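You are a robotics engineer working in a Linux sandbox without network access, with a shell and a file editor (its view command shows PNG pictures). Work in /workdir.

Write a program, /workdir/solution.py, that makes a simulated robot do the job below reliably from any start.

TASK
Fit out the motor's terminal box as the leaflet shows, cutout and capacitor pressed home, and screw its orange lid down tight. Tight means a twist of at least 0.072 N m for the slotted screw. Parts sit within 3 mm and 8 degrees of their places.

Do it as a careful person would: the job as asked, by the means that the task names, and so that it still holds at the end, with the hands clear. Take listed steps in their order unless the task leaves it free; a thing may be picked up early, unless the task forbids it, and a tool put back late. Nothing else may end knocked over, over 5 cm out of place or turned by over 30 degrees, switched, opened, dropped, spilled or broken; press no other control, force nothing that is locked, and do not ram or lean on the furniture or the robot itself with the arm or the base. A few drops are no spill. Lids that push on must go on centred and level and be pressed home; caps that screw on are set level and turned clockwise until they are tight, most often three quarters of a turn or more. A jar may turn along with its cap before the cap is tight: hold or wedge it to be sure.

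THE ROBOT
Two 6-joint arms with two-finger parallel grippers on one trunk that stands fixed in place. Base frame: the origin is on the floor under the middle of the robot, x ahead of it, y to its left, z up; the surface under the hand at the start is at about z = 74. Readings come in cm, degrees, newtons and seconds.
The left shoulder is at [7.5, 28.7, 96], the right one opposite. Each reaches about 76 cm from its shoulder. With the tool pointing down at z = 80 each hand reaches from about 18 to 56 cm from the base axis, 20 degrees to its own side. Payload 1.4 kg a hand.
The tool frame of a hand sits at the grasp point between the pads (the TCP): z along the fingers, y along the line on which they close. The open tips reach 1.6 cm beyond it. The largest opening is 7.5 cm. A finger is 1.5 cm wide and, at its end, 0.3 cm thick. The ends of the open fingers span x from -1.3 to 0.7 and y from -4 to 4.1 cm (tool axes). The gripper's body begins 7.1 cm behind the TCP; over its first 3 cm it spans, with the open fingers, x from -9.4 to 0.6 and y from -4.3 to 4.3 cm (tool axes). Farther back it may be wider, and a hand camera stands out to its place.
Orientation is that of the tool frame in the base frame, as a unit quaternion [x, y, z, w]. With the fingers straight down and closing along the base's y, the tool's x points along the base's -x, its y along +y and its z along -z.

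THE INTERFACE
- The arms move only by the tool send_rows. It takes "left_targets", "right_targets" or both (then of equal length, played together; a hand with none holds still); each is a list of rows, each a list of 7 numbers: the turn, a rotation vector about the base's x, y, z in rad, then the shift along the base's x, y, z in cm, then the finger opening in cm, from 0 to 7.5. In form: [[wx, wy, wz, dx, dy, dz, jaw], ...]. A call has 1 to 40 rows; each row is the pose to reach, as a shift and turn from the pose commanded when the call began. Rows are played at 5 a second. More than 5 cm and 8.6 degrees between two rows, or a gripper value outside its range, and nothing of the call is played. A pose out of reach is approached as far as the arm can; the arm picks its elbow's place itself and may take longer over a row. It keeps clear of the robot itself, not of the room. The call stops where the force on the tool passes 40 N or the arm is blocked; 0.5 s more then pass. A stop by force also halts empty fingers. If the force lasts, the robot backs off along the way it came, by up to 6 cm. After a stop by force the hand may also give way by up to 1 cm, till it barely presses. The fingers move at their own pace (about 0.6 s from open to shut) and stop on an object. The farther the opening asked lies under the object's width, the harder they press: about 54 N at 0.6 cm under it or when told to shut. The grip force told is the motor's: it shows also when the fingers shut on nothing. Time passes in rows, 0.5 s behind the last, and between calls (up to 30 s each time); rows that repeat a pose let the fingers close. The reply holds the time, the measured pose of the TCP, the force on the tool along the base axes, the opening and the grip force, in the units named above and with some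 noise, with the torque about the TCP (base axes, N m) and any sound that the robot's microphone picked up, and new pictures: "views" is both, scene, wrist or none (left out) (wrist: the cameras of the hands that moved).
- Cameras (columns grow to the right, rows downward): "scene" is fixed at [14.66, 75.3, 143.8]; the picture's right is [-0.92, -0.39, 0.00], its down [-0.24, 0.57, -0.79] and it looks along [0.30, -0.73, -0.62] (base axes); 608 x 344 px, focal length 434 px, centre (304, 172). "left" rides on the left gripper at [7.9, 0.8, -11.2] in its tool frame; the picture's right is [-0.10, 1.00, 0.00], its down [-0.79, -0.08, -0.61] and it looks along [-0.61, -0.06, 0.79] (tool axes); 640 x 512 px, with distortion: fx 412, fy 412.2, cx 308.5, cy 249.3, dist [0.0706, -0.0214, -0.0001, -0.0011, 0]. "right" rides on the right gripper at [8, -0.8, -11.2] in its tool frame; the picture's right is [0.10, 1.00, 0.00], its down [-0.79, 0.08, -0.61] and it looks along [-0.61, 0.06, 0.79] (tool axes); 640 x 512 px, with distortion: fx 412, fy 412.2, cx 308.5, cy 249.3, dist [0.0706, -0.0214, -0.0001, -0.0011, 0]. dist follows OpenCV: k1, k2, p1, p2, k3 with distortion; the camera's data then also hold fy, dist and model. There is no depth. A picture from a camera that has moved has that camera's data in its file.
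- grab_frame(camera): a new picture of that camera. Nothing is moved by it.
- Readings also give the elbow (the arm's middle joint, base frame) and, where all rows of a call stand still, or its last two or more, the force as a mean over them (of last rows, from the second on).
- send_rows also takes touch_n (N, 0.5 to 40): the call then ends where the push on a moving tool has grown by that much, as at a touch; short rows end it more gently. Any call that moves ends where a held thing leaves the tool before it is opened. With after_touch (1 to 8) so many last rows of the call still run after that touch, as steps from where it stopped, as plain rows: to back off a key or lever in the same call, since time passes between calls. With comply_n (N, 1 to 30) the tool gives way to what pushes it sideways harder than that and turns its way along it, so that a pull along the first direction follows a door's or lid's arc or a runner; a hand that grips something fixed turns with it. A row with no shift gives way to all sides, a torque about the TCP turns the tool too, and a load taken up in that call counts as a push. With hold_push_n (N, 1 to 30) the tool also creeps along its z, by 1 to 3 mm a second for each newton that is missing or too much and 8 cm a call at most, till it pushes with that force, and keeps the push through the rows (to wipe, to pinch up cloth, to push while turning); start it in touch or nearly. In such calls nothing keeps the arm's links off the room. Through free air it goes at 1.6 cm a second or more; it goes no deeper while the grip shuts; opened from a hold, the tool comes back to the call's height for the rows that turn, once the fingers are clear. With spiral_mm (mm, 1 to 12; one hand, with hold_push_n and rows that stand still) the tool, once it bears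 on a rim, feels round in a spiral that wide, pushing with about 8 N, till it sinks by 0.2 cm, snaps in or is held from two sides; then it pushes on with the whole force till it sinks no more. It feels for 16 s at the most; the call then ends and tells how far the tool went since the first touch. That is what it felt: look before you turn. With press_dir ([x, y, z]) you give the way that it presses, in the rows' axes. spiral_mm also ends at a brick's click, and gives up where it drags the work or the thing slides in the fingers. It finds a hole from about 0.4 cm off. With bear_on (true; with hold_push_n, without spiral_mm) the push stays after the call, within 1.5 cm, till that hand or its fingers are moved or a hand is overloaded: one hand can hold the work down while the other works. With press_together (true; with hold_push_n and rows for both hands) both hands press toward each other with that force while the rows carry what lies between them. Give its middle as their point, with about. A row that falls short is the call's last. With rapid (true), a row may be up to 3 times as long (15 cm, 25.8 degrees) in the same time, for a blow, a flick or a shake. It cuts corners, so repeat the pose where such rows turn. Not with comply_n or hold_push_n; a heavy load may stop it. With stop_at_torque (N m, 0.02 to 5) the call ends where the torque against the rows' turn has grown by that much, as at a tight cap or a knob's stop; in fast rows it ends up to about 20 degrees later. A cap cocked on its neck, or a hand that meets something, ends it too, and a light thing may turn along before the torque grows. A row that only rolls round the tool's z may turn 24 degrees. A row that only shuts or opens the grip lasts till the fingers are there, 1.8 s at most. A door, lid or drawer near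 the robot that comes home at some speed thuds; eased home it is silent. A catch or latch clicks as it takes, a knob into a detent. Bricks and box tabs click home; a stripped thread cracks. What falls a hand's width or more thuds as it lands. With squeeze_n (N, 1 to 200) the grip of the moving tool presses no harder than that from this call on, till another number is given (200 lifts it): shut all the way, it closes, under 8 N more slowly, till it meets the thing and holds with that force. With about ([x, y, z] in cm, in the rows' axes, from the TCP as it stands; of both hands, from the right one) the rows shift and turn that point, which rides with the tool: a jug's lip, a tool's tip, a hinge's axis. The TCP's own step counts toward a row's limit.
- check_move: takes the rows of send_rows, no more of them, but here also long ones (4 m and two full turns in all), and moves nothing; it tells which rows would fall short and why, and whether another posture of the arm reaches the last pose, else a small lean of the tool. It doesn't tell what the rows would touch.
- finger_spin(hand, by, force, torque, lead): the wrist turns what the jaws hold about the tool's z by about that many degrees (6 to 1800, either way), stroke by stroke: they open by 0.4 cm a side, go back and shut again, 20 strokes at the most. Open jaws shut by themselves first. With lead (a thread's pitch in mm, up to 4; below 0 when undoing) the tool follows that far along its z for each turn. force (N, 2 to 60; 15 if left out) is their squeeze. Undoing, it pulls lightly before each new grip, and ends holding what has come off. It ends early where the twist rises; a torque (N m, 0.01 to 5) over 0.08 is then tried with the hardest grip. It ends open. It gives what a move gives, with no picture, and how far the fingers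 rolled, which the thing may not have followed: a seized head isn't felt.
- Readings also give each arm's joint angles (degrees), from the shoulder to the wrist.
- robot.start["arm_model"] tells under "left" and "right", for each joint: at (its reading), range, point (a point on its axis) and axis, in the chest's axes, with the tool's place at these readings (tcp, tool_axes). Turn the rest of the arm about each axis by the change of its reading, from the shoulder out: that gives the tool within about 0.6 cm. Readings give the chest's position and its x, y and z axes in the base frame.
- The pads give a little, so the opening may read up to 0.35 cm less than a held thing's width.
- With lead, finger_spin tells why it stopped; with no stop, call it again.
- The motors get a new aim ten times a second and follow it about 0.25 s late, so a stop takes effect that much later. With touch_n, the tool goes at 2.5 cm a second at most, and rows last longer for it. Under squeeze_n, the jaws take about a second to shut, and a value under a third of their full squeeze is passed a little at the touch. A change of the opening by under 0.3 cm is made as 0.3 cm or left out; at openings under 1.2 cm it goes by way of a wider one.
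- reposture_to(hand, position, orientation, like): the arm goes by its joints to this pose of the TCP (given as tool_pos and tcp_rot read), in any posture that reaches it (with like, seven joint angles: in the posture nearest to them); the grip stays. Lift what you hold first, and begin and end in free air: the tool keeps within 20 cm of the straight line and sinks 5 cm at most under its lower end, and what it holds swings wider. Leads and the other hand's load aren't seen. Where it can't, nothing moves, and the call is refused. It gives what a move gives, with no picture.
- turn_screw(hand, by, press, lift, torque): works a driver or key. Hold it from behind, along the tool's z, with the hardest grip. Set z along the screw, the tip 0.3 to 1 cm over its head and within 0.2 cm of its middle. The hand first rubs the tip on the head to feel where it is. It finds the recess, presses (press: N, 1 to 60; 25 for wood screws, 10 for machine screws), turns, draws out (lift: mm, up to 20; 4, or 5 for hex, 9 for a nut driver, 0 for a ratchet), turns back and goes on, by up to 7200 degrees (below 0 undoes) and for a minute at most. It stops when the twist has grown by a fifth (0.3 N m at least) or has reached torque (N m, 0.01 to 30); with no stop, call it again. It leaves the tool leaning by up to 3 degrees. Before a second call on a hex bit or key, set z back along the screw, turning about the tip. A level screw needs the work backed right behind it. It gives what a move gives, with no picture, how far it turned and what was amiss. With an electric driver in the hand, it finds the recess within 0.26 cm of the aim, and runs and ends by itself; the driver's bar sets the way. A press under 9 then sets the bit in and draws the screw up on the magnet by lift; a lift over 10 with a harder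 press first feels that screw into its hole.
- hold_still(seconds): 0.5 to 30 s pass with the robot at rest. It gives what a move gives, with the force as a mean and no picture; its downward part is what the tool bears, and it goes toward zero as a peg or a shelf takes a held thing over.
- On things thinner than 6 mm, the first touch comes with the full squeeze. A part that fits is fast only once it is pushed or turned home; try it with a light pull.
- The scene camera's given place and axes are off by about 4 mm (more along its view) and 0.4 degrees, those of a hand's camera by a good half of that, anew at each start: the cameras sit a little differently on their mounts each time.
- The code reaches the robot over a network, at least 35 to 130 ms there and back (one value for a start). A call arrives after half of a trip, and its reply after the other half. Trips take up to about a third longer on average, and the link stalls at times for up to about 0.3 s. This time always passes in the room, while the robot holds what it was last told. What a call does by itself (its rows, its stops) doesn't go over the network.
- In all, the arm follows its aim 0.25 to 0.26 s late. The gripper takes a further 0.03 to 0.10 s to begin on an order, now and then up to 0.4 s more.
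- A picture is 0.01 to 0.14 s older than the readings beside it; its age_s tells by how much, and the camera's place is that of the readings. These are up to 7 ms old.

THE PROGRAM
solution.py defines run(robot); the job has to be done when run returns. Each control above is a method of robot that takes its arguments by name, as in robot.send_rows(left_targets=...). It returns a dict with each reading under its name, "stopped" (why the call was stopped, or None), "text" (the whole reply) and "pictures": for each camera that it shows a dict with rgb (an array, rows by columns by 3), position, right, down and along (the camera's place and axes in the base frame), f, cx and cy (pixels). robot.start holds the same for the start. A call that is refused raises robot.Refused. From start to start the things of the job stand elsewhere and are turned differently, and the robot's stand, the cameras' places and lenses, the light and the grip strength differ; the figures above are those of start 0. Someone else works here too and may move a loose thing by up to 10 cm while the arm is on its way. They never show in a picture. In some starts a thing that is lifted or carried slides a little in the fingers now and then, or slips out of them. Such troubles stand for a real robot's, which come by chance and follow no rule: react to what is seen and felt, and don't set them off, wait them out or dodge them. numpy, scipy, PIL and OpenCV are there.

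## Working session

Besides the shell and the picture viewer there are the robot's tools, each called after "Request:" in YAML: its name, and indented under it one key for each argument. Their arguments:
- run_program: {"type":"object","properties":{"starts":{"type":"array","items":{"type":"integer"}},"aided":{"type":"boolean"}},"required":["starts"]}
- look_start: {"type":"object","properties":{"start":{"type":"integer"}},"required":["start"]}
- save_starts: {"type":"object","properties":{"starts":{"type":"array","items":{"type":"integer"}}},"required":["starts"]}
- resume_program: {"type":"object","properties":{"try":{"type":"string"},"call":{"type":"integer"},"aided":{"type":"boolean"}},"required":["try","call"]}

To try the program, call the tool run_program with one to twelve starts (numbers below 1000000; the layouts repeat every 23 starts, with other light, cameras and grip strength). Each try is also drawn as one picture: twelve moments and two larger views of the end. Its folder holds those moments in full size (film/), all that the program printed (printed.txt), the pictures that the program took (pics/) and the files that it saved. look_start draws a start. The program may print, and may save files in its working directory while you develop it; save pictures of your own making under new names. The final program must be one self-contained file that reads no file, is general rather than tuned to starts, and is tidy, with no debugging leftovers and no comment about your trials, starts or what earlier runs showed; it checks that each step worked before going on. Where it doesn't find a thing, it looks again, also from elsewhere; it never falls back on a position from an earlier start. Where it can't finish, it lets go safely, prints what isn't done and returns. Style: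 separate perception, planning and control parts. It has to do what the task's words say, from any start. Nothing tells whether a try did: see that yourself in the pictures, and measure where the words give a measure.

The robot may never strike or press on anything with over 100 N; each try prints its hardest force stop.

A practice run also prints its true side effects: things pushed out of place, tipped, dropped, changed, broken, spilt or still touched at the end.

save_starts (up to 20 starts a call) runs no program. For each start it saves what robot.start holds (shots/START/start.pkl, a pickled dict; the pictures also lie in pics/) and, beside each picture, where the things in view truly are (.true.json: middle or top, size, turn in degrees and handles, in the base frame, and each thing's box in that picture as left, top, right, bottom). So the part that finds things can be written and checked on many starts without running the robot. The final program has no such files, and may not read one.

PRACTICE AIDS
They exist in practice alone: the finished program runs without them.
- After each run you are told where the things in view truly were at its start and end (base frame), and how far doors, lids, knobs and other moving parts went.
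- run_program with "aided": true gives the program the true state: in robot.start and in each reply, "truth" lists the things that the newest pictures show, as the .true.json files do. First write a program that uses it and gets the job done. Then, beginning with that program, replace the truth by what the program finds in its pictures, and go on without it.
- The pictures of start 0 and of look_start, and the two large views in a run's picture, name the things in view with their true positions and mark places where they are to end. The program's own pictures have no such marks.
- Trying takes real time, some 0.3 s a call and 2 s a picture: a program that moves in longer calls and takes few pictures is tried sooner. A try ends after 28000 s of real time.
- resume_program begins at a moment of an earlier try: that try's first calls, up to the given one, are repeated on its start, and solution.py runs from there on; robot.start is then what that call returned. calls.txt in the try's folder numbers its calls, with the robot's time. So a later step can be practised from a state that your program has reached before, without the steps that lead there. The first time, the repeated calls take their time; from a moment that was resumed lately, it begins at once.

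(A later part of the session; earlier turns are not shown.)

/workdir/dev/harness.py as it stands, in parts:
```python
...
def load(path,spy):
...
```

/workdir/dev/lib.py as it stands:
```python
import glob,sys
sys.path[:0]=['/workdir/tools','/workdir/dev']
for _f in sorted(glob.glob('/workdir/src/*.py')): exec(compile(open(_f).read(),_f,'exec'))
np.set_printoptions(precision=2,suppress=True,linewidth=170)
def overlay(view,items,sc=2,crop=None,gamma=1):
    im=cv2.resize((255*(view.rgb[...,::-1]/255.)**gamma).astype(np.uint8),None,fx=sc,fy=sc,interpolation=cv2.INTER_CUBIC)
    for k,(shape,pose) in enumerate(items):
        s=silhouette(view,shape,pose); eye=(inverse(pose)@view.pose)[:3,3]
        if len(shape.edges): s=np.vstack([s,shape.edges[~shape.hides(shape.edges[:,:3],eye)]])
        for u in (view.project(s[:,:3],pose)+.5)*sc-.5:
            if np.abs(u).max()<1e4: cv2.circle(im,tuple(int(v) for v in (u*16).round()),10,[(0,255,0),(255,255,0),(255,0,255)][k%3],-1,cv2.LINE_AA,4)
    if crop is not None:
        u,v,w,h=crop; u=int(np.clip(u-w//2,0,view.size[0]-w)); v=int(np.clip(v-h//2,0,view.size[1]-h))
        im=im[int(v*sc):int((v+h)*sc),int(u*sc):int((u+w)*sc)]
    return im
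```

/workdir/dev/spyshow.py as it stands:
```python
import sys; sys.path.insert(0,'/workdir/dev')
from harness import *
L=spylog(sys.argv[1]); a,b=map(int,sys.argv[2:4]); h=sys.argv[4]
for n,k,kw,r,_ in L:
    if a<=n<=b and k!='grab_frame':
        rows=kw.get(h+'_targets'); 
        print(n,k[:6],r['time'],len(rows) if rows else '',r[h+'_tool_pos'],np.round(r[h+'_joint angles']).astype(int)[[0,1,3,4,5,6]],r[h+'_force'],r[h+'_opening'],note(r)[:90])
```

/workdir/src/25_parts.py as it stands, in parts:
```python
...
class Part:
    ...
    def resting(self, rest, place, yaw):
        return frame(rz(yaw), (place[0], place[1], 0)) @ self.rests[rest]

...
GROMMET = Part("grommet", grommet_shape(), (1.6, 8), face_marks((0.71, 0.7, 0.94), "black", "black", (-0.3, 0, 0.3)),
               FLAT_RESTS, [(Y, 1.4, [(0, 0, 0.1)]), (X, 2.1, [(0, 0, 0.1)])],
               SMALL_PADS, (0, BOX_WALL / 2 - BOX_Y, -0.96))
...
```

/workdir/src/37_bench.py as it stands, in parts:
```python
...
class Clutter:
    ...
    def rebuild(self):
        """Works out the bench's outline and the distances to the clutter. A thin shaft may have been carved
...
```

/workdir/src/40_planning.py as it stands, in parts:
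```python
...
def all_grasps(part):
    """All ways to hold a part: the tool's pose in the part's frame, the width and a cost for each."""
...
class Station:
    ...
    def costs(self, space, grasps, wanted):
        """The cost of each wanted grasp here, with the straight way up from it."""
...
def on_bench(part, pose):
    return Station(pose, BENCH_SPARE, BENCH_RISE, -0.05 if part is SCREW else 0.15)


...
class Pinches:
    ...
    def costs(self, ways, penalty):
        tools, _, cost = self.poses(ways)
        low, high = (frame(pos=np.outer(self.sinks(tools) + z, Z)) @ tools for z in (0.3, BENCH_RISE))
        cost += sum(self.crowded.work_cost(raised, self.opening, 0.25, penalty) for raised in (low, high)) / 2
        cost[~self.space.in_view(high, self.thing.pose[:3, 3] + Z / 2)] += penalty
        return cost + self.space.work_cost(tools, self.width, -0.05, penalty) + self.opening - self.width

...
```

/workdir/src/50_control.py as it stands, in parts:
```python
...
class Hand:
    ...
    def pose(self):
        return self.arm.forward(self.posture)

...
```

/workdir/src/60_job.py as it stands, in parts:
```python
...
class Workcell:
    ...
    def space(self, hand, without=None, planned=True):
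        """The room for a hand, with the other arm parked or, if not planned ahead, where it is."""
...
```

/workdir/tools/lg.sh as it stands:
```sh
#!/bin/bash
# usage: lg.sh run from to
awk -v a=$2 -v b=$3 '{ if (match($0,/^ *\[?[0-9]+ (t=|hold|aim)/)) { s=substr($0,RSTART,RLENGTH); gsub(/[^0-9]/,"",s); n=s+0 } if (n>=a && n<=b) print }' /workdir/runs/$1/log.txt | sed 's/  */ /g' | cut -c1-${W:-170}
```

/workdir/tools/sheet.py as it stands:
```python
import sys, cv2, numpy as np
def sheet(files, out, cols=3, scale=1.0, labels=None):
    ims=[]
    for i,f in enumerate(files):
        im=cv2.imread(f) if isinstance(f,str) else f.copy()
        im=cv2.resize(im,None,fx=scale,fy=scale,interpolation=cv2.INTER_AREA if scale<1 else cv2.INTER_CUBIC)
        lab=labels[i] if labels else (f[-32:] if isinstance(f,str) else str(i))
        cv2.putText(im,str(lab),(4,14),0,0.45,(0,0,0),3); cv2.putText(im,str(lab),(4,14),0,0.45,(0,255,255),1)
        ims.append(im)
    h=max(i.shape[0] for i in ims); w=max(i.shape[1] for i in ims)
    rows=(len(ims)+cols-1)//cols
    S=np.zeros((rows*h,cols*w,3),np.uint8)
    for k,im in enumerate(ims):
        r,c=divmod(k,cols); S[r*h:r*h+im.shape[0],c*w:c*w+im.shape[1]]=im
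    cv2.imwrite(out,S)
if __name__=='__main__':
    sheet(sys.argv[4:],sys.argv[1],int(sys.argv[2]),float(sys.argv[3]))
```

```bash
cd /workdir && sed -n 204,232p runs/070_start77/calls.txt | cut -c1-250; cd dev; python spyshow.py 070_start77 206 232 right; cd ..; W=170 tools/lg.sh 070_start100 223 280 | head -40; python tools/sheet.py tmp/a.png 3 0.7 runs/070_start77/207_pre.jpg runs/070_start77/214_trouble.jpg runs/070_start77/221_pre.jpg runs/070_start77/229_trouble.jpg runs/070_start100/230_pre.jpg runs/070_start100/238_trouble.jpg
```

```text
204 397.2 s grab_frame
205 431.8 s send_rows
206 433.6 s send_rows
207 433.7 s grab_frame
208 434.9 s send_rows
209 435.9 s send_rows
210 436.9 s send_rows
211 437.9 s send_rows
212 438.9 s send_rows
213 440.1 s send_rows
214 441.1 s send_rows
215 442.5 s send_rows
216 443.5 s send_rows
217 449.3 s send_rows
218 449.4 s grab_frame
219 484.0 s send_rows
220 485.4 s send_rows
221 485.5 s grab_frame
222 486.8 s send_rows
223 487.6 s send_rows
224 488.4 s send_rows
225 489.4 s send_rows
226 490.8 s send_rows
227 491.8 s send_rows
228 493.0 s send_rows
229 494.0 s send_rows
230 495.4 s send_rows
231 496.4 s send_rows
232 502.4 s send_rows
206 send_r 433.6 6 [60.56, 0.66, 78.98] [17 76 45 15 45 24] [0.7, 1.1, 0.2] 3.69 
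208 send_r 434.9 2 [60.51, 0.95, 77.27] [18 79 44 13 46 24] [-7.5, -2.7, 2.1] 3.69 
209 send_r 435.9 2 [60.56, 0.89, 76.56] [18 80 44 13 46 24] [-1.2, -0.4, 0.2] 3.69 
210 send_r 436.9 2 [60.71, 0.97, 75.96] [18 81 44 11 46 24] [2.9, 0.5, -0.4] 2.89 
211 send_r 437.9 1 [60.84, 1.05, 76.26] [18 81 42 12 45 24] [-0.2, -0.6, 1.4] 0.0 
212 send_r 438.9 1 [60.78, 0.95, 75.91] [18 81 43 12 45 25] [0.0, -0.4, 0.0] 1.9 
213 send_r 440.1 3 [60.81, 0.9, 77.95] [18 79 43 14 45 25] [-1.5, -1.5, 0.0] 1.9 
214 send_r 441.1 2 [60.82, 0.91, 77.99] [18 78 43 14 45 25] [1.3, -0.5, -0.9] 1.9 
215 send_r 442.5 4 [60.88, 0.87, 80.65] [18 75 43 18 45 25] [1.2, -0.1, -1.4] 1.9 
216 send_r 443.5 2 [60.87, 0.87, 80.62] [18 75 43 18 45 25] [0.9, 1.8, -0.5] 1.9 
217 send_r 449.3 20 [58.86, -6.95, 85.42] [ 8 70 47 50 40 99] [0.7, -0.4, 0.5] 7.49 
219 send_r 484.0 20 [60.92, 0.98, 79.68] [18 82 29 28 44 17] [-0.8, 0.7, 0.4] 3.69 
220 send_r 485.4 4 [60.88, 1.24, 78.7] [18 82 31 26 44 14] [0.1, 0.3, 0.1] 3.69 
222 send_r 486.8 2 [60.95, 1.69, 77.42] [19 85 28 25 45 14] [-4.9, -2.4, 0.9] 3.69 
223 send_r 487.6 1 [60.88, 1.72, 76.89] [19 86 27 25 45 14] [-6.1, -2.2, 2.2] 3.69 
224 send_r 488.4 1 [60.89, 1.75, 76.18] [19 87 27 24 45 14] [-5.6, -2.0, 1.4] 3.69 
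225 send_r 489.4 2 [60.93, 1.81, 75.93] [19 87 28 23 44 14] [-2.7, -1.2, 1.1] 2.89 
226 send_r 490.8 1 [61.04, 1.68, 75.82] [18 87 28 22 44 15] [2.9, 0.6, -1.6] 0.0 
227 send_r 491.8 1 [60.59, 1.83, 75.57] [19 87 29 22 44 15] [-5.7, -1.6, 1.2] 1.9 
228 send_r 493.0 3 [60.37, 1.76, 76.96] [19 85 30 24 44 15] [0.1, 0.1, -0.7] 1.9 
229 send_r 494.0 2 [60.37, 1.76, 76.94] [19 85 30 24 44 15] [-0.1, 0.4, -0.6] 1.9 
230 send_r 495.4 4 [60.29, 1.7, 79.18] [19 83 29 28 44 15] [-2.2, 0.0, 0.2] 1.9 
231 send_r 496.4 2 [60.29, 1.72, 79.2] [19 83 29 28 44 15] [0.8, 0.4, -1.1] 1.9 
232 send_r 502.4 20 [58.67, -5.41, 88.34] [10 66 48 46 42 85] [2.2, 0.1, 0.0] 7.49 
[223 t=416] pressed True
CHECKPOINT s3 call 223 t=416.5
[223 t=416] ===== fit the grommet
[225 t=421] PLAN grommet [59.86 1.87] rest 0 score 0.70 right stop [33.44 -2.01] lean -60 cost 19.6 ASKEW tilt 51 yaw 34 o 4.7 true ([60.0, 1.8, 74.9], 0, 178.0)
 again [-0.32 0.14 -0.18 -0.22]
[238 t=477] TROUBLE the fingers did not close on the grommet as they should
Trying again: the fingers did not close on the grommet as they should.
[242 t=485] PLAN none grommet [59.67 2.99]
[244 t=516] PLAN none grommet [59.67 2.99]
[247 t=555] PLAN none grommet [59.67 2.99]
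[251 t=596] PLAN grommet [59.67 2.99] rest 0 score 0.70 right stop [33.44 -2.01] lean -59 cost 22.2 ASKEW tilt 45 yaw 18 o 3.7 true ([59.7, 3.2, 74.9], 0, -157.0)
 again [-0.58 0.26 -0.26 -0.2 ]
[261 t=641] TROUBLE the fingers did not close on the grommet as they should
Trying again: the fingers did not close on the grommet as they should.
[266 t=651] PLAN none grommet [59.53 3.51]
[268 t=683] PLAN none grommet [59.53 3.51]
[271 t=720] PLAN none grommet [59.53 3.51]
[274 t=759] PLAN none grommet [59.53 3.51]
[276 t=792] TROUBLE the grommet lies where it cannot be gripped
```

View /workdir/tmp/a.png

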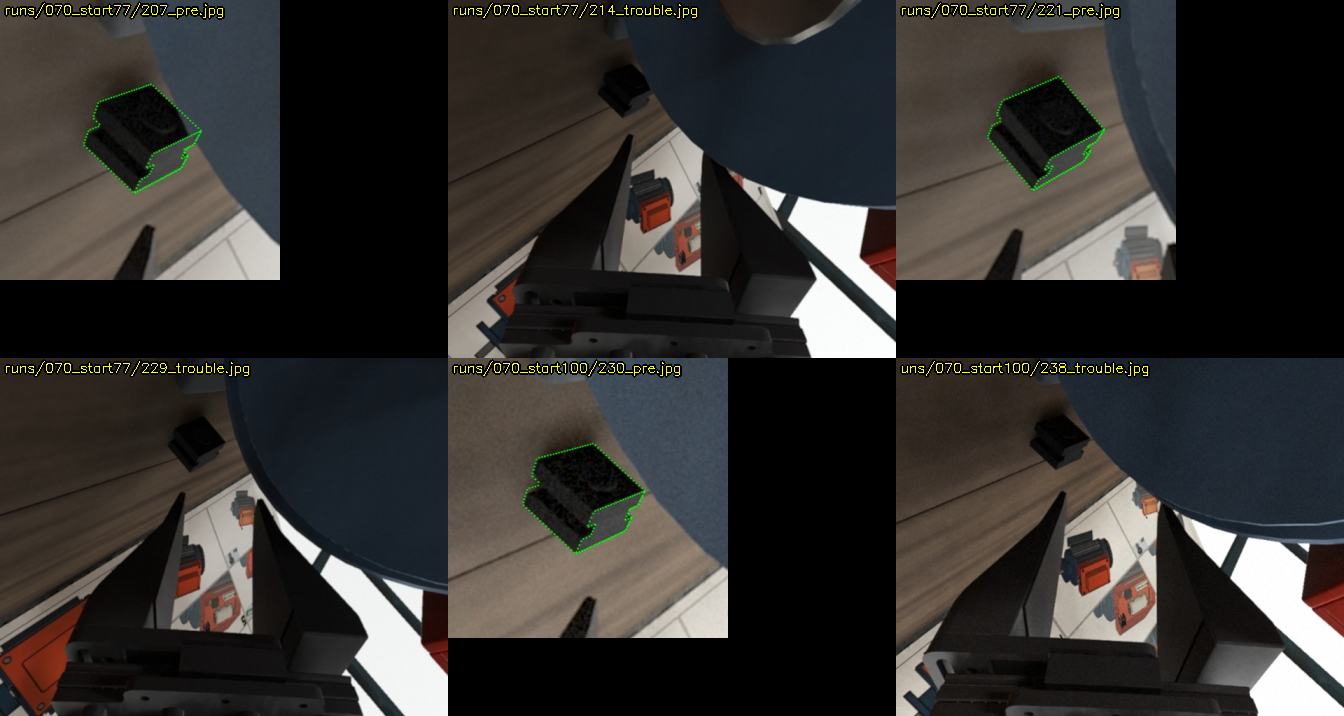

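```bash
cd /workdir && for d in runs/*_start8 runs/*_start31 runs/*_start54; do echo $d; grep -a -E "ASKEW|TROUBLE.*grommet|PLAN.*grommet" $d/log.txt 2>/dev/null | cut -c1-200; done | tail -60; cat dev/spyshow.py; cat dev/plantest.py | head -50
```

```text
runs/027_start8
runs/029_start8
runs/030_start8
runs/053_start8
runs/064_start31
[220 t=404] PLAN none grommet [59.76  1.99]
[222 t=409] PLAN none grommet [59.76  1.99]
[225 t=421] PLAN none grommet [59.76  1.99]
[227 t=429] PLAN none grommet [59.76  1.99]
[231 t=445] TROUBLE the grommet lies where it cannot be gripped
runs/067_start54
[213 t=404] PLAN none grommet [59.85  1.95]
[215 t=436] PLAN none grommet [59.85  1.95]
[219 t=476] PLAN none grommet [59.85  1.95]
[221 t=508] PLAN none grommet [59.85  1.95]
[223 t=540] TROUBLE the grommet lies where it cannot be gripped
import sys; sys.path.insert(0,'/workdir/dev')
from harness import *
L=spylog(sys.argv[1]); a,b=map(int,sys.argv[2:4]); h=sys.argv[4]
for n,k,kw,r,_ in L:
    if a<=n<=b and k!='grab_frame':
        rows=kw.get(h+'_targets'); 
        print(n,k[:6],r['time'],len(rows) if rows else '',r[h+'_tool_pos'],np.round(r[h+'_joint angles']).astype(int)[[0,1,3,4,5,6]],r[h+'_force'],r[h+'_opening'],note(r)[:90])
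from harness import *
lean=lambda P:int(np.degrees(np.arccos(-P[2,2]))*(1 if P[2,0]>0 else -1))
def describe(th,mv):
    T=th.pose@mv.tool; s=f"{mv.hand[0]}{'' if mv.final else '*'}{lean(T)} c{mv.cost:.0f}"
    if mv.askew:
        y0=(th.pose@inverse(mv.grip))[:3,1]; s+=f' ASKEW tilt{np.degrees(np.arcsin(T[2,1])):.0f} yaw{wrap(heading(T[:3,1])-heading(y0)):.0f} o{mv.opening:.1f} z{apply(mv.grip,th.part.holds[0][2][:1])[0,2]:.2f}'
    return s
if __name__=='__main__':
  for s in eval(sys.argv[1]):
    c=surveyed(s); c.__class__=Job; c.clutter.rebuild(); out=[]; t0=time.time(); H=[frame(pos=h+LID_PLATE*Z) for h in HOLES]; holes=list(H)
    for th in sorted(c.loose,key=lambda t:PARTS.index(t.part)):
        part=th.part; seats=[h@t for h in holes for t in SCREW.seats] if part is SCREW else part.seats; tag=part.name.split()[-1][:3]
        mv=c.plan(th,c.goals(part,seats))
        if mv is None: out.append(tag+f':NONE{th.pose[:2,3].round()}')
        elif mv.askew or mv.cost>19 or part is SCREW: out.append(f"{tag}:"+describe(th,mv))
        c.loose.remove(th)
        if part is SCREW: holes.pop(0)
        else: c.placed.append((part,part.seats[0]))
        if part in (CUTOUT,CAPACITOR):
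            opening, sunk = (1.4, 0.25) if part is CAPACITOR else (0.0, 0.0)
            top = part.seats[0][:3, 3] + (part.high - sunk) * Z; pl=c.placed.pop()
            if plan_press([c.space(h) for h in c.usable], c.box @ shift(*top), HARDEST_PRESS, opening,[y for y in range(0,360,10) if not opening or abs(wrap(y-90,180))<=30]) is None: out.append(tag+':NOPRESS')
            c.placed.append(pl)
            if part is CAPACITOR and plan_press([c.space(h) for h in c.usable], c.box @ shift(*part.seats[0][:3,3]+.7*Z),0,7.5,(0,180)) is None: out.append('NOCENTRE')
    st=[plan_strokes([c.space(h) for h in c.usable],(c.box@h)[:3,3]) for h in H]
    print(s,f'{time.time()-t0:.0f}s',' | '.join(out),'strokes',[p and f'{p[0][0]}{5*len(p[1])-5}/{lean(p[1][0])}' for p in st],flush=True)
```

Request:
look_start:
  start: 77

```text
time: 0.0
left_tool_pos: [30.01, 14.44, 102.44]
left_tcp_rot: [0.001, 1.0, -0.003, -0.001]
left_force: [0.3, 0.2, -0.9]
left_wrist_torque: [0.01, 0.0, 0.02]
left_opening: 7.49
left_gripper_force: 0.1
left_joint angles: [28.6, 12.2, 0.0, 80.9, 86.8, 89.7, 28.5]
left_elbow: [12.68, 26.41, 121.8]
right_tool_pos: [25.9, -46.19, 102.23]
right_tcp_rot: [0.002, 1.0, -0.007, -0.001]
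right_force: [0.5, 0.0, 0.6]
right_wrist_torque: [0.0, -0.03, 0.0]
right_opening: 7.49
right_gripper_force: 0.1
right_joint angles: [-33.2, 4.7, 0.0, 90.0, 84.9, 90.8, -33.1]
right_elbow: [9.48, -32.29, 122.29]
chest position: [-0.0, -0.0, 96.0]
chest axes: [[1.0, -0.0004, 0.0], [0.0004, 1.0, 0.0], [0.0, 0.0, 1.0]]
pictures: runs/072_start77/pics/000_scene.png, runs/072_start77/pics/000_right.png, runs/072_start77/pics/000_left.png
```

```bash
cd /workdir && python tools/sheet.py tmp/a.png 2 1.0 runs/072_start77/pics/000_scene.png runs/072_start77/pics/000_left.png; ls runs/070_start77/film | head -20; cat dev/harness.py
```

```text
00_0s.png
01_23s.png
02_43s.png
03_78s.png
04_106s.png
05_164s.png
06_196s.png
07_248s.png
08_316s.png
09_390s.png
10_539s.png
11_673s.png
import lib, pickle, io, os, time, json
from lib import *
class Spy:
    """wraps the robot: counts calls, logs replies, keeps the truth"""
    cap=6000
    def __init__(s,robot,n=0):
        s.r=robot; s.start=robot.start; s.n=n; s.log=[]; s.Refused=robot.Refused; s.truth=robot.start.get('truth'); s.t=robot.start.get('time',0); s.last=robot.start; s.tag=''; s.all={}
    def __getattr__(s,k):
        f=getattr(s.r,k)
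        def call(**kw):
            if s.t>Spy.cap: raise TimeoutError(f'cap at {s.t}')
            r=f(**kw); s.n+=1
            if r.get('pictures') and 'truth' in r: s.truth=r['truth']; s.all.update({(t['name'],tuple(np.round(t['centre']))):t for t in s.truth})
            s.t=r.get('time',s.t); s.last=r
            extra=note(r)
            if extra and k!='grab_frame': print(f'  [{s.n} t={s.t}] {extra[:260]}')
            q={a:b for a,b in r.items() if a not in ('pictures','truth')}
            s.log.append((s.n,k,kw,q,s.tag))
            return r
        return call
    def save(s): pickle.dump(s.log,open('spy.pkl','wb'))
    def true(s,name): return [t for t in s.truth or [] if name in t['name']]
def note(r):
    return ' | '.join(l for l in r['text'].split('\n') if l.strip() and not any(l.startswith(p) for p in ('time:','left_','right_','chest','stops so far','left joints','right joints')))
BYNAME={p.name:p for p in PARTS}
class P(pickle.Pickler):
    def persistent_id(s,o): return 'robot' if isinstance(o,Spy) else o.name if isinstance(o,Part) else None
def dump(obj,spy,name):
    with open(f'{name}.ck','wb') as f: P(f).dump((spy.n,obj))
    print(f'CHECKPOINT {name} call {spy.n} t={spy.t}')
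def load(path,spy):
    class U(pickle.Unpickler):
        def persistent_load(s,i): return spy if i=='robot' else BYNAME[i]
    n,obj=U(open(path,'rb')).load()
    if spy: spy.n=n
    for k,v in dict(lid_slip=0.0,astray=False,impostors=[]).items(): obj.__dict__.setdefault(k,v)
    cl=getattr(obj,'clutter',None)
    if cl is not None and 'known' in cl.__dict__: cl.explained={MOTOR: cl.__dict__.pop('known')}
    return obj
def spylog(run):
    L=pickle.load(open(f'/workdir/runs/{run}/spy.pkl','rb'))
    for e in L:
        for p in e[3].get('pictures',{}).values(): p['rgb']=cv2.imdecode(p['rgb'],1)
    return L
def save_overlay(name,view,items,centre=None,size=200,sc=3):
    crop=None if centre is None else (*view.project(np.array([centre]))[0],size,size)
    cv2.imwrite(f'{name}.jpg',overlay(view,items,sc if crop else 1,crop,.65))
def true_box(spy):
    m=spy.true('motor')[0]; return frame(rz(m['yaw']+90),[*m['centre'][:2],88.6])@shift(0,.9,0)
def resume(robot,path):
    spy=Spy(robot); c=load(path,spy)
    for h in c.hands.values(): h.take(spy.start)
    return spy,c
def checkpoints():
    import glob,re
    out=[]
    for p in sorted(glob.glob('/workdir/runs/*/printed.txt')+glob.glob('/workdir/runs/*/log.txt'),reverse=True):
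        if int(p.split('/')[-2][:3])>=53:
            for name,n,t in re.findall(r'CHECKPOINT (\S+) call (\d+) t=([\d.]+)',open(p).read()):
                if os.path.exists(os.path.dirname(p)+'/'+name+'.ck'): out.append((p.split('/')[-2],name,int(n),float(t)))
    return out
def surveyed(n):
    r=[c for c in checkpoints() if c[0].endswith(f'_start{n}') and c[1]=='survey'][0]; return load(f'/workdir/runs/{r[0]}/survey.ck',None)
def matching(robot):
    for r,name,n,t in sorted(checkpoints(),key=lambda c:abs(c[3]-robot.start['time']))[:6]:
        c=load(f'/workdir/runs/{r}/{name}.ck',None)
        if all(np.allclose(h.reply[k+'_tool_pos'],robot.start[k+'_tool_pos'],atol=.4) for k,h in c.hands.items()): return f'/workdir/runs/{r}/{name}.ck'
SHAPES={'BOX':BOX,'CLOSED':closed_box(0.0),'WALLS':WALLS,'HEAD':HEAD,**{p.name+' shape':p.shape for p in PARTS}}
class Light(pickle.Pickler):
    def persistent_id(s,o):
        if isinstance(o,Part): return ('part',o.name)
        if isinstance(o,Shape): return next((('shape',k) for k,v in SHAPES.items() if v is o),None)
        if isinstance(o,View) and hasattr(o,'call'): return ('view',{k:v for k,v in o.__dict__.items() if k not in('rgb','blind')})
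@functools.lru_cache(None)
def pic_files(run):
    calls=[int(l.split()[0]) for l in open(f'/workdir/runs/{run}/calls.txt') if 'grab_frame' in l]
    files=sorted((p for p in glob.glob(f'/workdir/runs/{run}/pics/*.png') if not os.path.basename(p).startswith('000')),key=lambda p:int(os.path.basename(p).split('_')[0]))
    return dict(zip(calls[::-1],files[::-1]))
def rebuild_view(run,d):
    v=View.__new__(View); v.__dict__.update(d); v.rgb=cv2.imread(pic_files(run)[v.call])[...,::-1].copy()
    v.blind=v.paint(finger_shape(v.opening,np.vstack([FINGER,FINGER_ROOT[1:]])),v.tool,3); v.blind[BODY_ROW:]=True
    return v
def records(run,name,calls=None):
    """(call, args, truth) of the recorded perception calls"""
    class U(pickle.Unpickler):
        def persistent_load(s,i): return BYNAME[i[1]] if i[0]=='part' else SHAPES[i[1]] if i[0]=='shape' else rebuild_view(run,i[1])
    with open(f'/workdir/runs/{run}/records.pkl','rb') as f:
        while True:
            try: k,n,blob=pickle.load(f)
            except EOFError: return
            if k==name and (calls is None or n in calls): yield (n,*U(io.BytesIO(blob)).load())
def view_at(run,n,c,opening=7.5):
    p=pic_files(run)[n][:-3]+'json'; d=json.load(open(p)); d['rgb']=cv2.imread(p[:-4]+'png')[...,::-1]
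    h=c.hands['left' if 'left' in p else 'right']; v=View(d); v.read=h.told.solve(v.pose@inverse(CAMERA_MOUNT[h.name])); v.hand,v.opening=h.name,opening
    return h.place(v)
```

View /workdir/tmp/a.png

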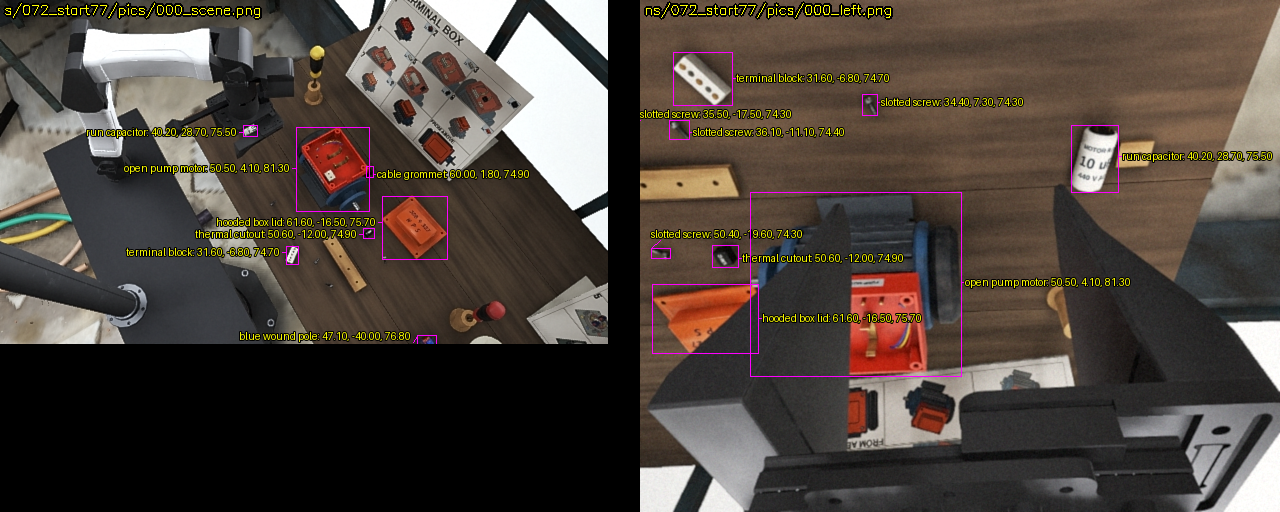

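View /workdir/runs/070_start77/film.png

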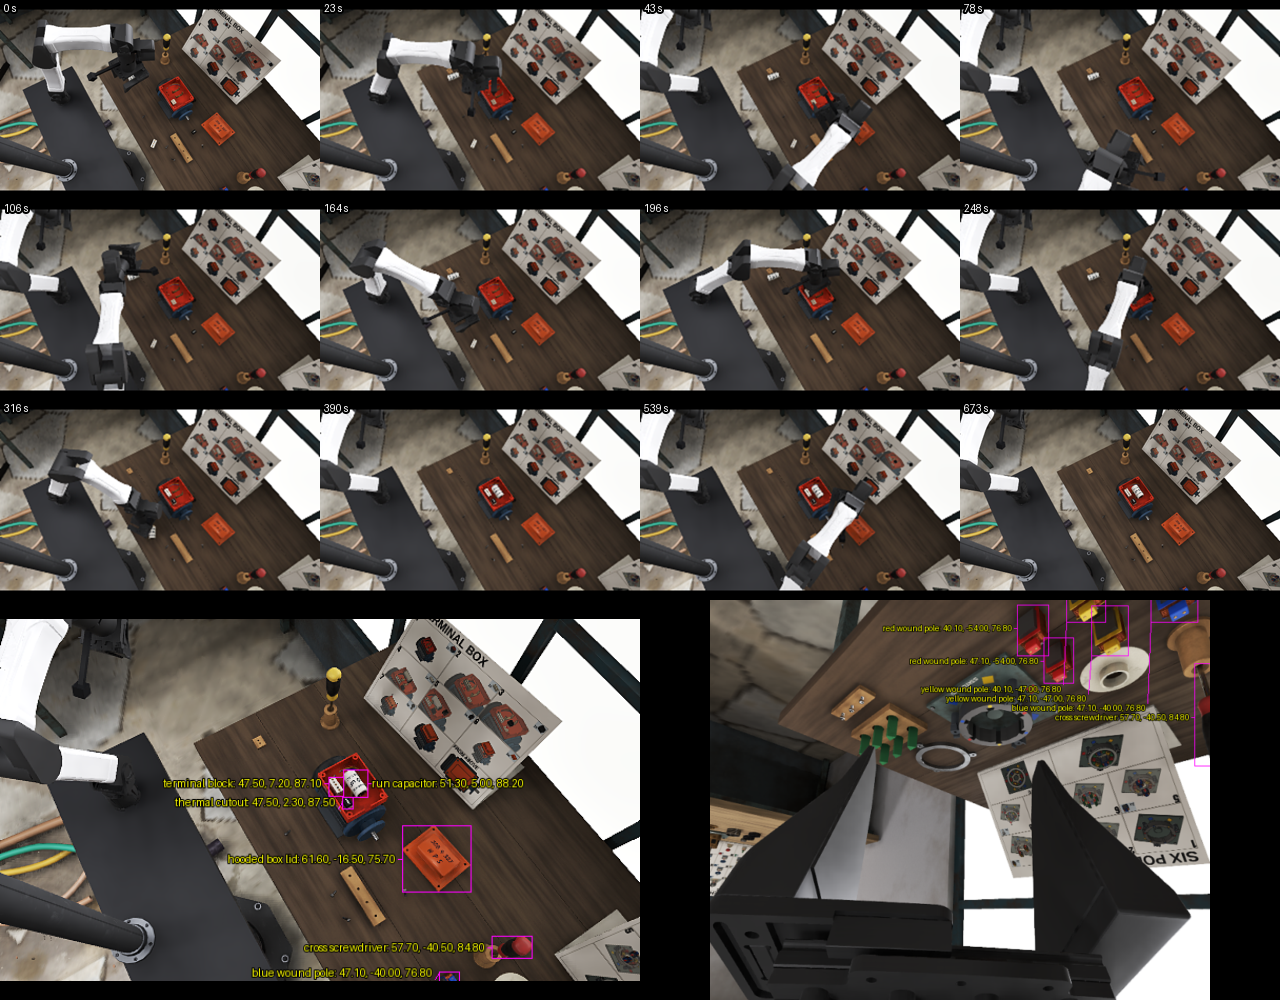

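```bash
cd /workdir/dev && cat > t17.py <<'E'
from harness import *
c=load('/workdir/runs/070_start77/s3.ck',None); c.__class__=Job; c.clutter.rebuild()
th=[t for t in c.loose if t.part is GROMMET][0]
print(th.pose.round(2), c.box.round(2))
sp=[c.space(h,th) for h in c.usable]
G=all_grasps(GROMMET)
t0=time.time()
for y in np.arange(16,-11,-2.0):
    row=[]
    for x in np.arange(57,67,1.5):
        n=0
        for yaw in range(0,180,30):
            st=on_bench(GROMMET,GROMMET.resting(0,(x,y),yaw))
            n+=any(np.isfinite(st.costs(s,G,np.ones(len(G.cost),bool))).any() for s in sp)
        row.append(n)
    print(y,row,flush=True)
print(time.time()-t0)
E
timeout 500 python t17.py; cat ../src/10_geometry.py | sed -n 90,192p; grep -n "FINGER" ../src/20_shapes.py
```

```text
[[ 0.04 -1.    0.   59.8 ]
 [ 1.    0.04  0.    1.35]
 [ 0.    0.    1.   74.94]
 [ 0.    0.    0.    1.  ]] [[ 1.    0.    0.   50.47]
 [-0.    1.    0.    4.91]
 [ 0.    0.    1.   88.6 ]
 [ 0.    0.    0.    1.  ]]
16.0 [0, 0, 0, 2, 2, 2, 2]
14.0 [0, 0, 0, 0, 2, 2, 2]
12.0 [0, 0, 0, 0, 0, 2, 2]
10.0 [0, 0, 0, 0, 0, 0, 2]
8.0 [0, 0, 0, 0, 0, 2, 2]
6.0 [0, 0, 0, 0, 0, 2, 2]
4.0 [0, 0, 0, 0, 0, 0, 2]
2.0 [0, 0, 0, 0, 0, 0, 2]
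0.0 [0, 0, 0, 0, 0, 0, 2]
-2.0 [0, 0, 0, 0, 0, 0, 2]
-4.0 [0, 0, 2, 2, 0, 2, 2]
-6.0 [0, 2, 2, 4, 4, 2, 2]
-8.0 [5, 4, 6, 3, 1, 0, 2]
-10.0 [0, 0, 0, 0, 0, 0, 2]
9.178260564804077


def heading(vector):
    return np.degrees(np.arctan2(vector[1], vector[0]))


def wrap(degrees, period=360.0):
    return (degrees + period / 2) % period - period / 2


def unit(vector):
    return vector / (np.linalg.norm(vector, axis=-1, keepdims=True) + 1e-12)


def first(items):
    return items[0]


def nearest_rotation(matrix):
    u, _, vt = np.linalg.svd(matrix)
    return u @ vt


# ======================================================================================
# Kinematics of an arm. Joints: base turn, shoulder, elbow, wrist pitch, wrist yaw, roll.
# ======================================================================================

ARM_BASE = {"left": np.array([6.0, 30.0, 96.0]), "right": np.array([6.0, -30.0, 96.0])}
SHOULDER_OUT, UPPER_ARM, WRIST_LINK = 2.0, 26.4, 7.41
FOREARM = np.array([-6.0, 0.0, 24.5])
WRIST_TO_TCP = np.array([4.4, 0.0, 16.62])
JOINT_LOW = np.radians([-145.0, -80.0, 24.0, -88.0, -88.0, -118.0])
JOINT_HIGH = np.radians([145.0, 118.0, 175.0, 88.0, 88.0, 118.0])
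JOINT_STIFFNESS = np.array([80.0, 80.0, 80.0, 10.0, 10.0, 10.0])
LINK_WEIGHTS, UNSEEN_GIVE = (14.0, 10.0, 8.5, 8.0), 0.065


class Arm:
    """An arm's model: the readings' own, or one corrected by a shift of the base and offsets of the joints."""

    def __init__(self, name, base_shift=np.zeros(3), offsets=np.zeros(6)):
        self.name, self.base, self.offsets = name, ARM_BASE[name] + base_shift, offsets

    def chain(self, q):
        """The tool's pose, the joints' axes and a point on each, for one or many postures."""
        q = np.asarray(q, float)
        base = axis_turn(2, q[..., 0])
        shoulder = self.base + base[..., :, 0] * SHOULDER_OUT
        elbow = shoulder + (base @ axis_turn(1, q[..., 1]))[..., :, 2] * UPPER_ARM
        pitch_joint = elbow + base @ axis_turn(1, q[..., 1] + q[..., 2]) @ FOREARM
        pitched = base @ axis_turn(1, q[..., 1] + q[..., 2] + q[..., 3] - np.pi)
        wrist = pitch_joint - pitched[..., :, 2] * WRIST_LINK
        yawed = pitched @ axis_turn(0, q[..., 4])
        rot = yawed @ axis_turn(2, q[..., 5]) @ DOWN
        side = base[..., :, 1]
        axes = np.stack([base[..., :, 2], side, side, side, pitched[..., :, 0], yawed[..., :, 2]], -2)
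        points = np.stack([self.base + 0 * wrist, shoulder, elbow, pitch_joint, wrist, wrist], -2)
        return frame(rot, wrist + rot @ WRIST_TO_TCP), axes, points

    def forward(self, q):
        return self.chain(q)[0]

    def jacobian(self, q):
        """Rows: the tool's turn (rad), then the TCP's shift (cm), for each joint."""
        tool, axes, points = self.chain(q)
        return np.vstack([axes.T, np.cross(axes, tool[:3, 3] - points).T])

    def give(self, q, point, newtons):
        """How far the joints give when a point of the tool pushes down with this force."""
        _, axes, points = self.chain(q)
        return -newtons * np.cross(axes, point - points)[..., 2] / 100 / JOINT_STIFFNESS

    def error(self, q):
        """The true joint angles less those read: the offsets, and the links' sag under their own weight."""
        tool, _, points = self.chain(q)
        centres = [*(points[1:4] + points[2:5]) / 2, apply(tool, [(-3.5, 0, -11)])[0]]
        sags = [self.give(q, c, w) * (np.arange(6) < n) for c, w, n in zip(centres, LINK_WEIGHTS, (2, 3, 4, 6))]
        return self.offsets + UNSEEN_GIVE * sum(sags)

    def solve(self, tool):
        """Elbow-up joint angles for one or many tool poses; the elbow is straight where out of reach."""
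        rot = tool[..., :3, :3]
        wrist = tool[..., :3, 3] - rot @ WRIST_TO_TCP - self.base
        turn = np.arctan2(wrist[..., 1], wrist[..., 0])
        local = axis_turn(2, -turn) @ rot @ DOWN
        pitch = np.arctan2(local[..., 0, 2], local[..., 2, 2])
        out = np.hypot(wrist[..., 0], wrist[..., 1]) - SHOULDER_OUT + WRIST_LINK * np.sin(pitch)
        up = wrist[..., 2] + WRIST_LINK * np.cos(pitch)
        fore = np.linalg.norm(FOREARM)
        bend = np.arccos(np.clip((out**2 + up**2 - UPPER_ARM**2 - fore**2) / (2 * UPPER_ARM * fore), -1, 1))
        shoulder = np.arctan2(out, up) - np.arctan2(fore * np.sin(bend), UPPER_ARM + fore * np.cos(bend))
        elbow = bend + np.arctan2(-FOREARM[0], FOREARM[2])
        yaw = -np.arcsin(np.clip(local[..., 1, 2], -1, 1))
        roll = np.arctan2(local[..., 1, 0], local[..., 1, 1])
        return np.stack([turn, shoulder, elbow, pitch + np.pi - shoulder - elbow, yaw, roll], -1)

    def limits(self):
        return JOINT_LOW + np.maximum(self.offsets, 0), JOINT_HIGH + np.minimum(self.offsets, 0)

    def room(self, q):
        """Degrees left to the nearest joint limit; negative where the posture is impossible."""
        low, high = self.limits()
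        return np.degrees(np.minimum(q - low, high - q).min(-1))
124:FINGER = np.array([(1.5, -0.52, 0.57, 0.25), (0.1, -1.85, 0.6, 0.49), (-1.3, -3.06, 0.6, 0.75), (-5.0, -5.7, 0.6, 2.3)])
125:FINGER_ROOT = np.array([FINGER[-1], (-7.1, -9.2, 0.7, 2.7)])
126:TIP_Z, FULL_OPENING = FINGER[0, 0], 7.5
134:def finger_shape(opening, sections=FINGER):
```

```bash
cd /workdir && sed -n 60,198p src/20_shapes.py
```

```text
        hidden = np.zeros(len(points), bool)
        for faces in self.faces:
            slope = ray @ faces[:, :3].T
            reach = -(points @ faces[:, :3].T + faces[:, 3] + skin) / np.where(slope == 0, 1e-12, slope)
            enter = np.where(slope < 0, reach, 0).max(1)
            hidden |= np.maximum(enter, 0) < np.minimum(np.where(slope >= 0, reach, np.inf).min(1), length)
        return hidden


CORNERS = ((-1, -1), (-1, 1), (1, -1), (1, 1))

# The box's frame: origin in the middle of the rim, y along the motor's shaft towards the fan, z up.
BOX_X, BOX_Y, BOX_WALL, BOX_HEIGHT, BOX_FLOOR = 5.2, 6.4, 0.3, 2.5, -2.2
RIM_Z = TABLE_Z + 14.6
HOLES = np.array([(4.3 * i, 5.5 * j, 0.0) for i, j in CORNERS])
NOTCH_HALF, NOTCH_DEPTH = 0.75, 1.6
SOCKET = np.array([-3.0, -2.7, -1.5])
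PEGS = np.array([-3.0, 2.2, BOX_FLOOR])
CLIPS = np.array([0.8, 0.0, -1.9])


def label_edges(spacing):
    return outline(np.array([(-BOX_X - 0.03, 3.53 * i, z) for i, z in ((-1, -1.85), (1, -1.85), (1, -0.93), (-1, -0.93))]), spacing)


def box_shape():
    a, b, wall, low = BOX_X, BOX_Y, BOX_WALL, -BOX_HEIGHT
    solids = [
        cuboid(-a, a, -b, b, low, BOX_FLOOR),
        cuboid(-a, wall - a, -b, b, low, 0),
        cuboid(a - wall, a, -b, b, low, 0),
        cuboid(-a, a, b - wall, b, low, 0),
        cuboid(-a, -NOTCH_HALF, -b, wall - b, low, 0),
        cuboid(NOTCH_HALF, a, -b, wall - b, low, 0),
        cuboid(-a, a, -b, wall - b, low, -NOTCH_DEPTH),
    ]
    edges = [line((-a, b, 0), (a, b, 0)), line((-3.8, b - wall, 0), (3.8, b - wall, 0))]
    edges += [rectangle(*SOCKET, 0.9, 1.1, 0.15)]
    edges += [label_edges(0.4)]
    for s in (-1, 1):
        edges += [line((s * a, -b, 0), (s * a, b, 0)), line((s * (a - wall), -5, 0), (s * (a - wall), 5, 0))]
        edges += [line((s * 1.2, -b, 0), (s * a, -b, 0)), line((s * 1.2, wall - b, 0), (s * 3.8, wall - b, 0))]
        edges += [circle(SOCKET[0], SOCKET[1] + s * 0.5, SOCKET[2], 0.18, 10)]
        for side in (1.0, 1.8):
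            edges += [line((CLIPS[0] - 1, s * side, CLIPS[2]), (CLIPS[0] + 1, s * side, CLIPS[2]))]
    for x, y, _ in HOLES:
        edges += [circle(x, y, -0.03, 0.6, 14), circle(x, y, -0.03, 0.25)]
    return Shape(solids, edges, 0.4)


MOTOR_FOOT = cuboid(-6.5, 6.5, -5.5, 5.5, -14.6, -13.8)


def motor_shape():
    barrel = rod(1, (0, 0, -8.3), (-9.6, 3.6), (-7, 5.7), (7, 5.7), (10, 5.0), sides=16)
    shaft = rod(1, (0, 0, -8.3), (-11.8, 0.8), (-9, 0.8), sides=8)
    return Shape([barrel, shaft, cuboid(-BOX_X, BOX_X, -BOX_Y, BOX_Y, -4, 0), MOTOR_FOOT])


BOX, MOTOR = box_shape(), motor_shape()
WALLS = Shape([cuboid(-BOX_X, BOX_X, -BOX_Y, BOX_Y, -BOX_HEIGHT, 0)], [label_edges(0.1)], 0.1)
PLATFORM = Shape([cuboid(-8, 16.3, -42, 42, 79.0, 86.8)])

# A finger in the tool's frame: z, then the x of its two edges and its thickness at that z.
FINGER = np.array([(1.5, -0.52, 0.57, 0.25), (0.1, -1.85, 0.6, 0.49), (-1.3, -3.06, 0.6, 0.75), (-5.0, -5.7, 0.6, 2.3)])
FINGER_ROOT = np.array([FINGER[-1], (-7.1, -9.2, 0.7, 2.7)])
TIP_Z, FULL_OPENING = FINGER[0, 0], 7.5
HEEL = 0.45  # how far a fingertip's solid back corner stands out from the one that is seen
CAMERA_MOUNT = {
    "left": frame(exp_rot(np.radians([-28.45, -31.37, 91.75])), (7.96, 0.81, -11.21)),
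    "right": frame(exp_rot(np.radians([-30.59, -27.74, 81.07])), (7.96, -0.81, -11.21)),
}


def finger_shape(opening, sections=FINGER):
    def corners(side, z, back, front, thickness):
        return [(x, side * (opening / 2 + y), z) for x in (back, front) for y in (max(0, -0.03 * z), thickness)]

    pairs = list(zip(sections[:-1], sections[1:]))
    return Shape([corners(side, *a) + corners(side, *b) for side in (-1, 1) for a, b in pairs], spacing=0.12)


def lowest_point(tool, opening):
    """The height of the fingertips' lowest corner."""
    return apply(tool, finger_shape(opening).points)[:, 2].min() - HEEL * max(tool[2, 0], 0)


def brick(half_x, half_y, half_z, radius):
    """A cuboid with rounded edges, and the lines along the middles of these."""
    fan = unit(np.array([step for step in np.ndindex(2, 2, 2) if any(step)], float))
    corner = np.array([half_x, half_y, half_z]) - radius + radius * fan
    x, y, z = corner[-1] + 0.13 * radius
    return np.vstack([corner * signs for signs in cuboid(-1, 1, -1, 1, -1, 1)]), cuboid_edges(x, y, -z, z, 0.13)


def block_shape():
    body, edges = brick(0.81, 1.907, 0.75, 0.03)
    holes = [circle(0, y, 0.75, 0.24, 8) for y in (-0.8, 0.8)]
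    return Shape([body], [edges] + holes + [circle(0, y, 0.815, 0.275, 8) for y in (-1.5, 0, 1.5)], 0.12)


def cutout_shape():
    pins = [rod(2, (0, y, 0), (-1.25, 0.11), (-1.21, 0.145), (-0.65, 0.145), sides=12) for y in (-0.5, 0.5)]
    body, edges = brick(0.775, 0.993, 0.65, 0.07)
    return Shape([body] + pins, [edges], 0.1)


def grommet_shape():
    flanges = [cuboid(-1.05, 1.05, s * 0.2, s * 0.7, -0.94, 0.94) for s in (-1, 1)]
    core = [cuboid(-0.71, 0.71, -0.2, 0.2, -0.64, 0.94), rod(1, (0, 0, 0.15), (-0.8, 0.5), (0.8, 0.5))]
    half = np.array([(1.05, -0.7), (1.05, -0.2), (0.71, -0.2), (0.71, 0.2), (1.05, 0.2), (1.05, 0.7)])
    return Shape(flanges + core, [outline(np.c_[np.vstack([half, -half]), np.full(12, 0.94)], 0.1)], 0.1)


def capacitor_shape():
    body = rod(1, (0, 0, 0), (-2.91, 1.28), (-2.65, 1.53), (2.66, 1.53), (2.91, 1.31), sides=48)
    return Shape([body], [circle(0, 0, -2.92, 1.245, 48)[:, [0, 2, 1, 3, 5, 4]]], 0.12)


LID_PLATE, LID_TOP, LID_LIP, HOOD_X, HOOD_Y = 0.4, 3.06, 0.4, 2.86, 4.575


def lid_shape():
    hood = np.maximum(brick(HOOD_X, HOOD_Y, LID_TOP, 0.45)[0], (-9, -9, 0))
    edges = [circle(x, y, LID_PLATE, 0.283, 16) for x, y, _ in HOLES]
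    edges += [line((-2.4, y, LID_PLATE), (2.4, y, LID_PLATE)) for y in (-HOOD_Y, HOOD_Y)]
    return Shape([cuboid(-5.215, 5.215, -6.415, 6.415, 0, LID_PLATE), hood], edges, 0.3)


HEAD_RADIUS, HEAD_HEIGHT, SHANK_RADIUS, SHANK_LENGTH = 0.4, 0.33, 0.24, 1.46


def screw_shape():
    head = rod(2, (0, 0, 0), (0, HEAD_RADIUS), (HEAD_HEIGHT - 0.05, HEAD_RADIUS), (HEAD_HEIGHT, HEAD_RADIUS - 0.05))
    shank = rod(2, (0, 0, 0), (-SHANK_LENGTH, 0.19), (0.07 - SHANK_LENGTH, SHANK_RADIUS), (0, SHANK_RADIUS))
    return Shape([head, shank], [], 0.07)


HEAD = Shape(screw_shape().solids[:1], [], 0.06)
```

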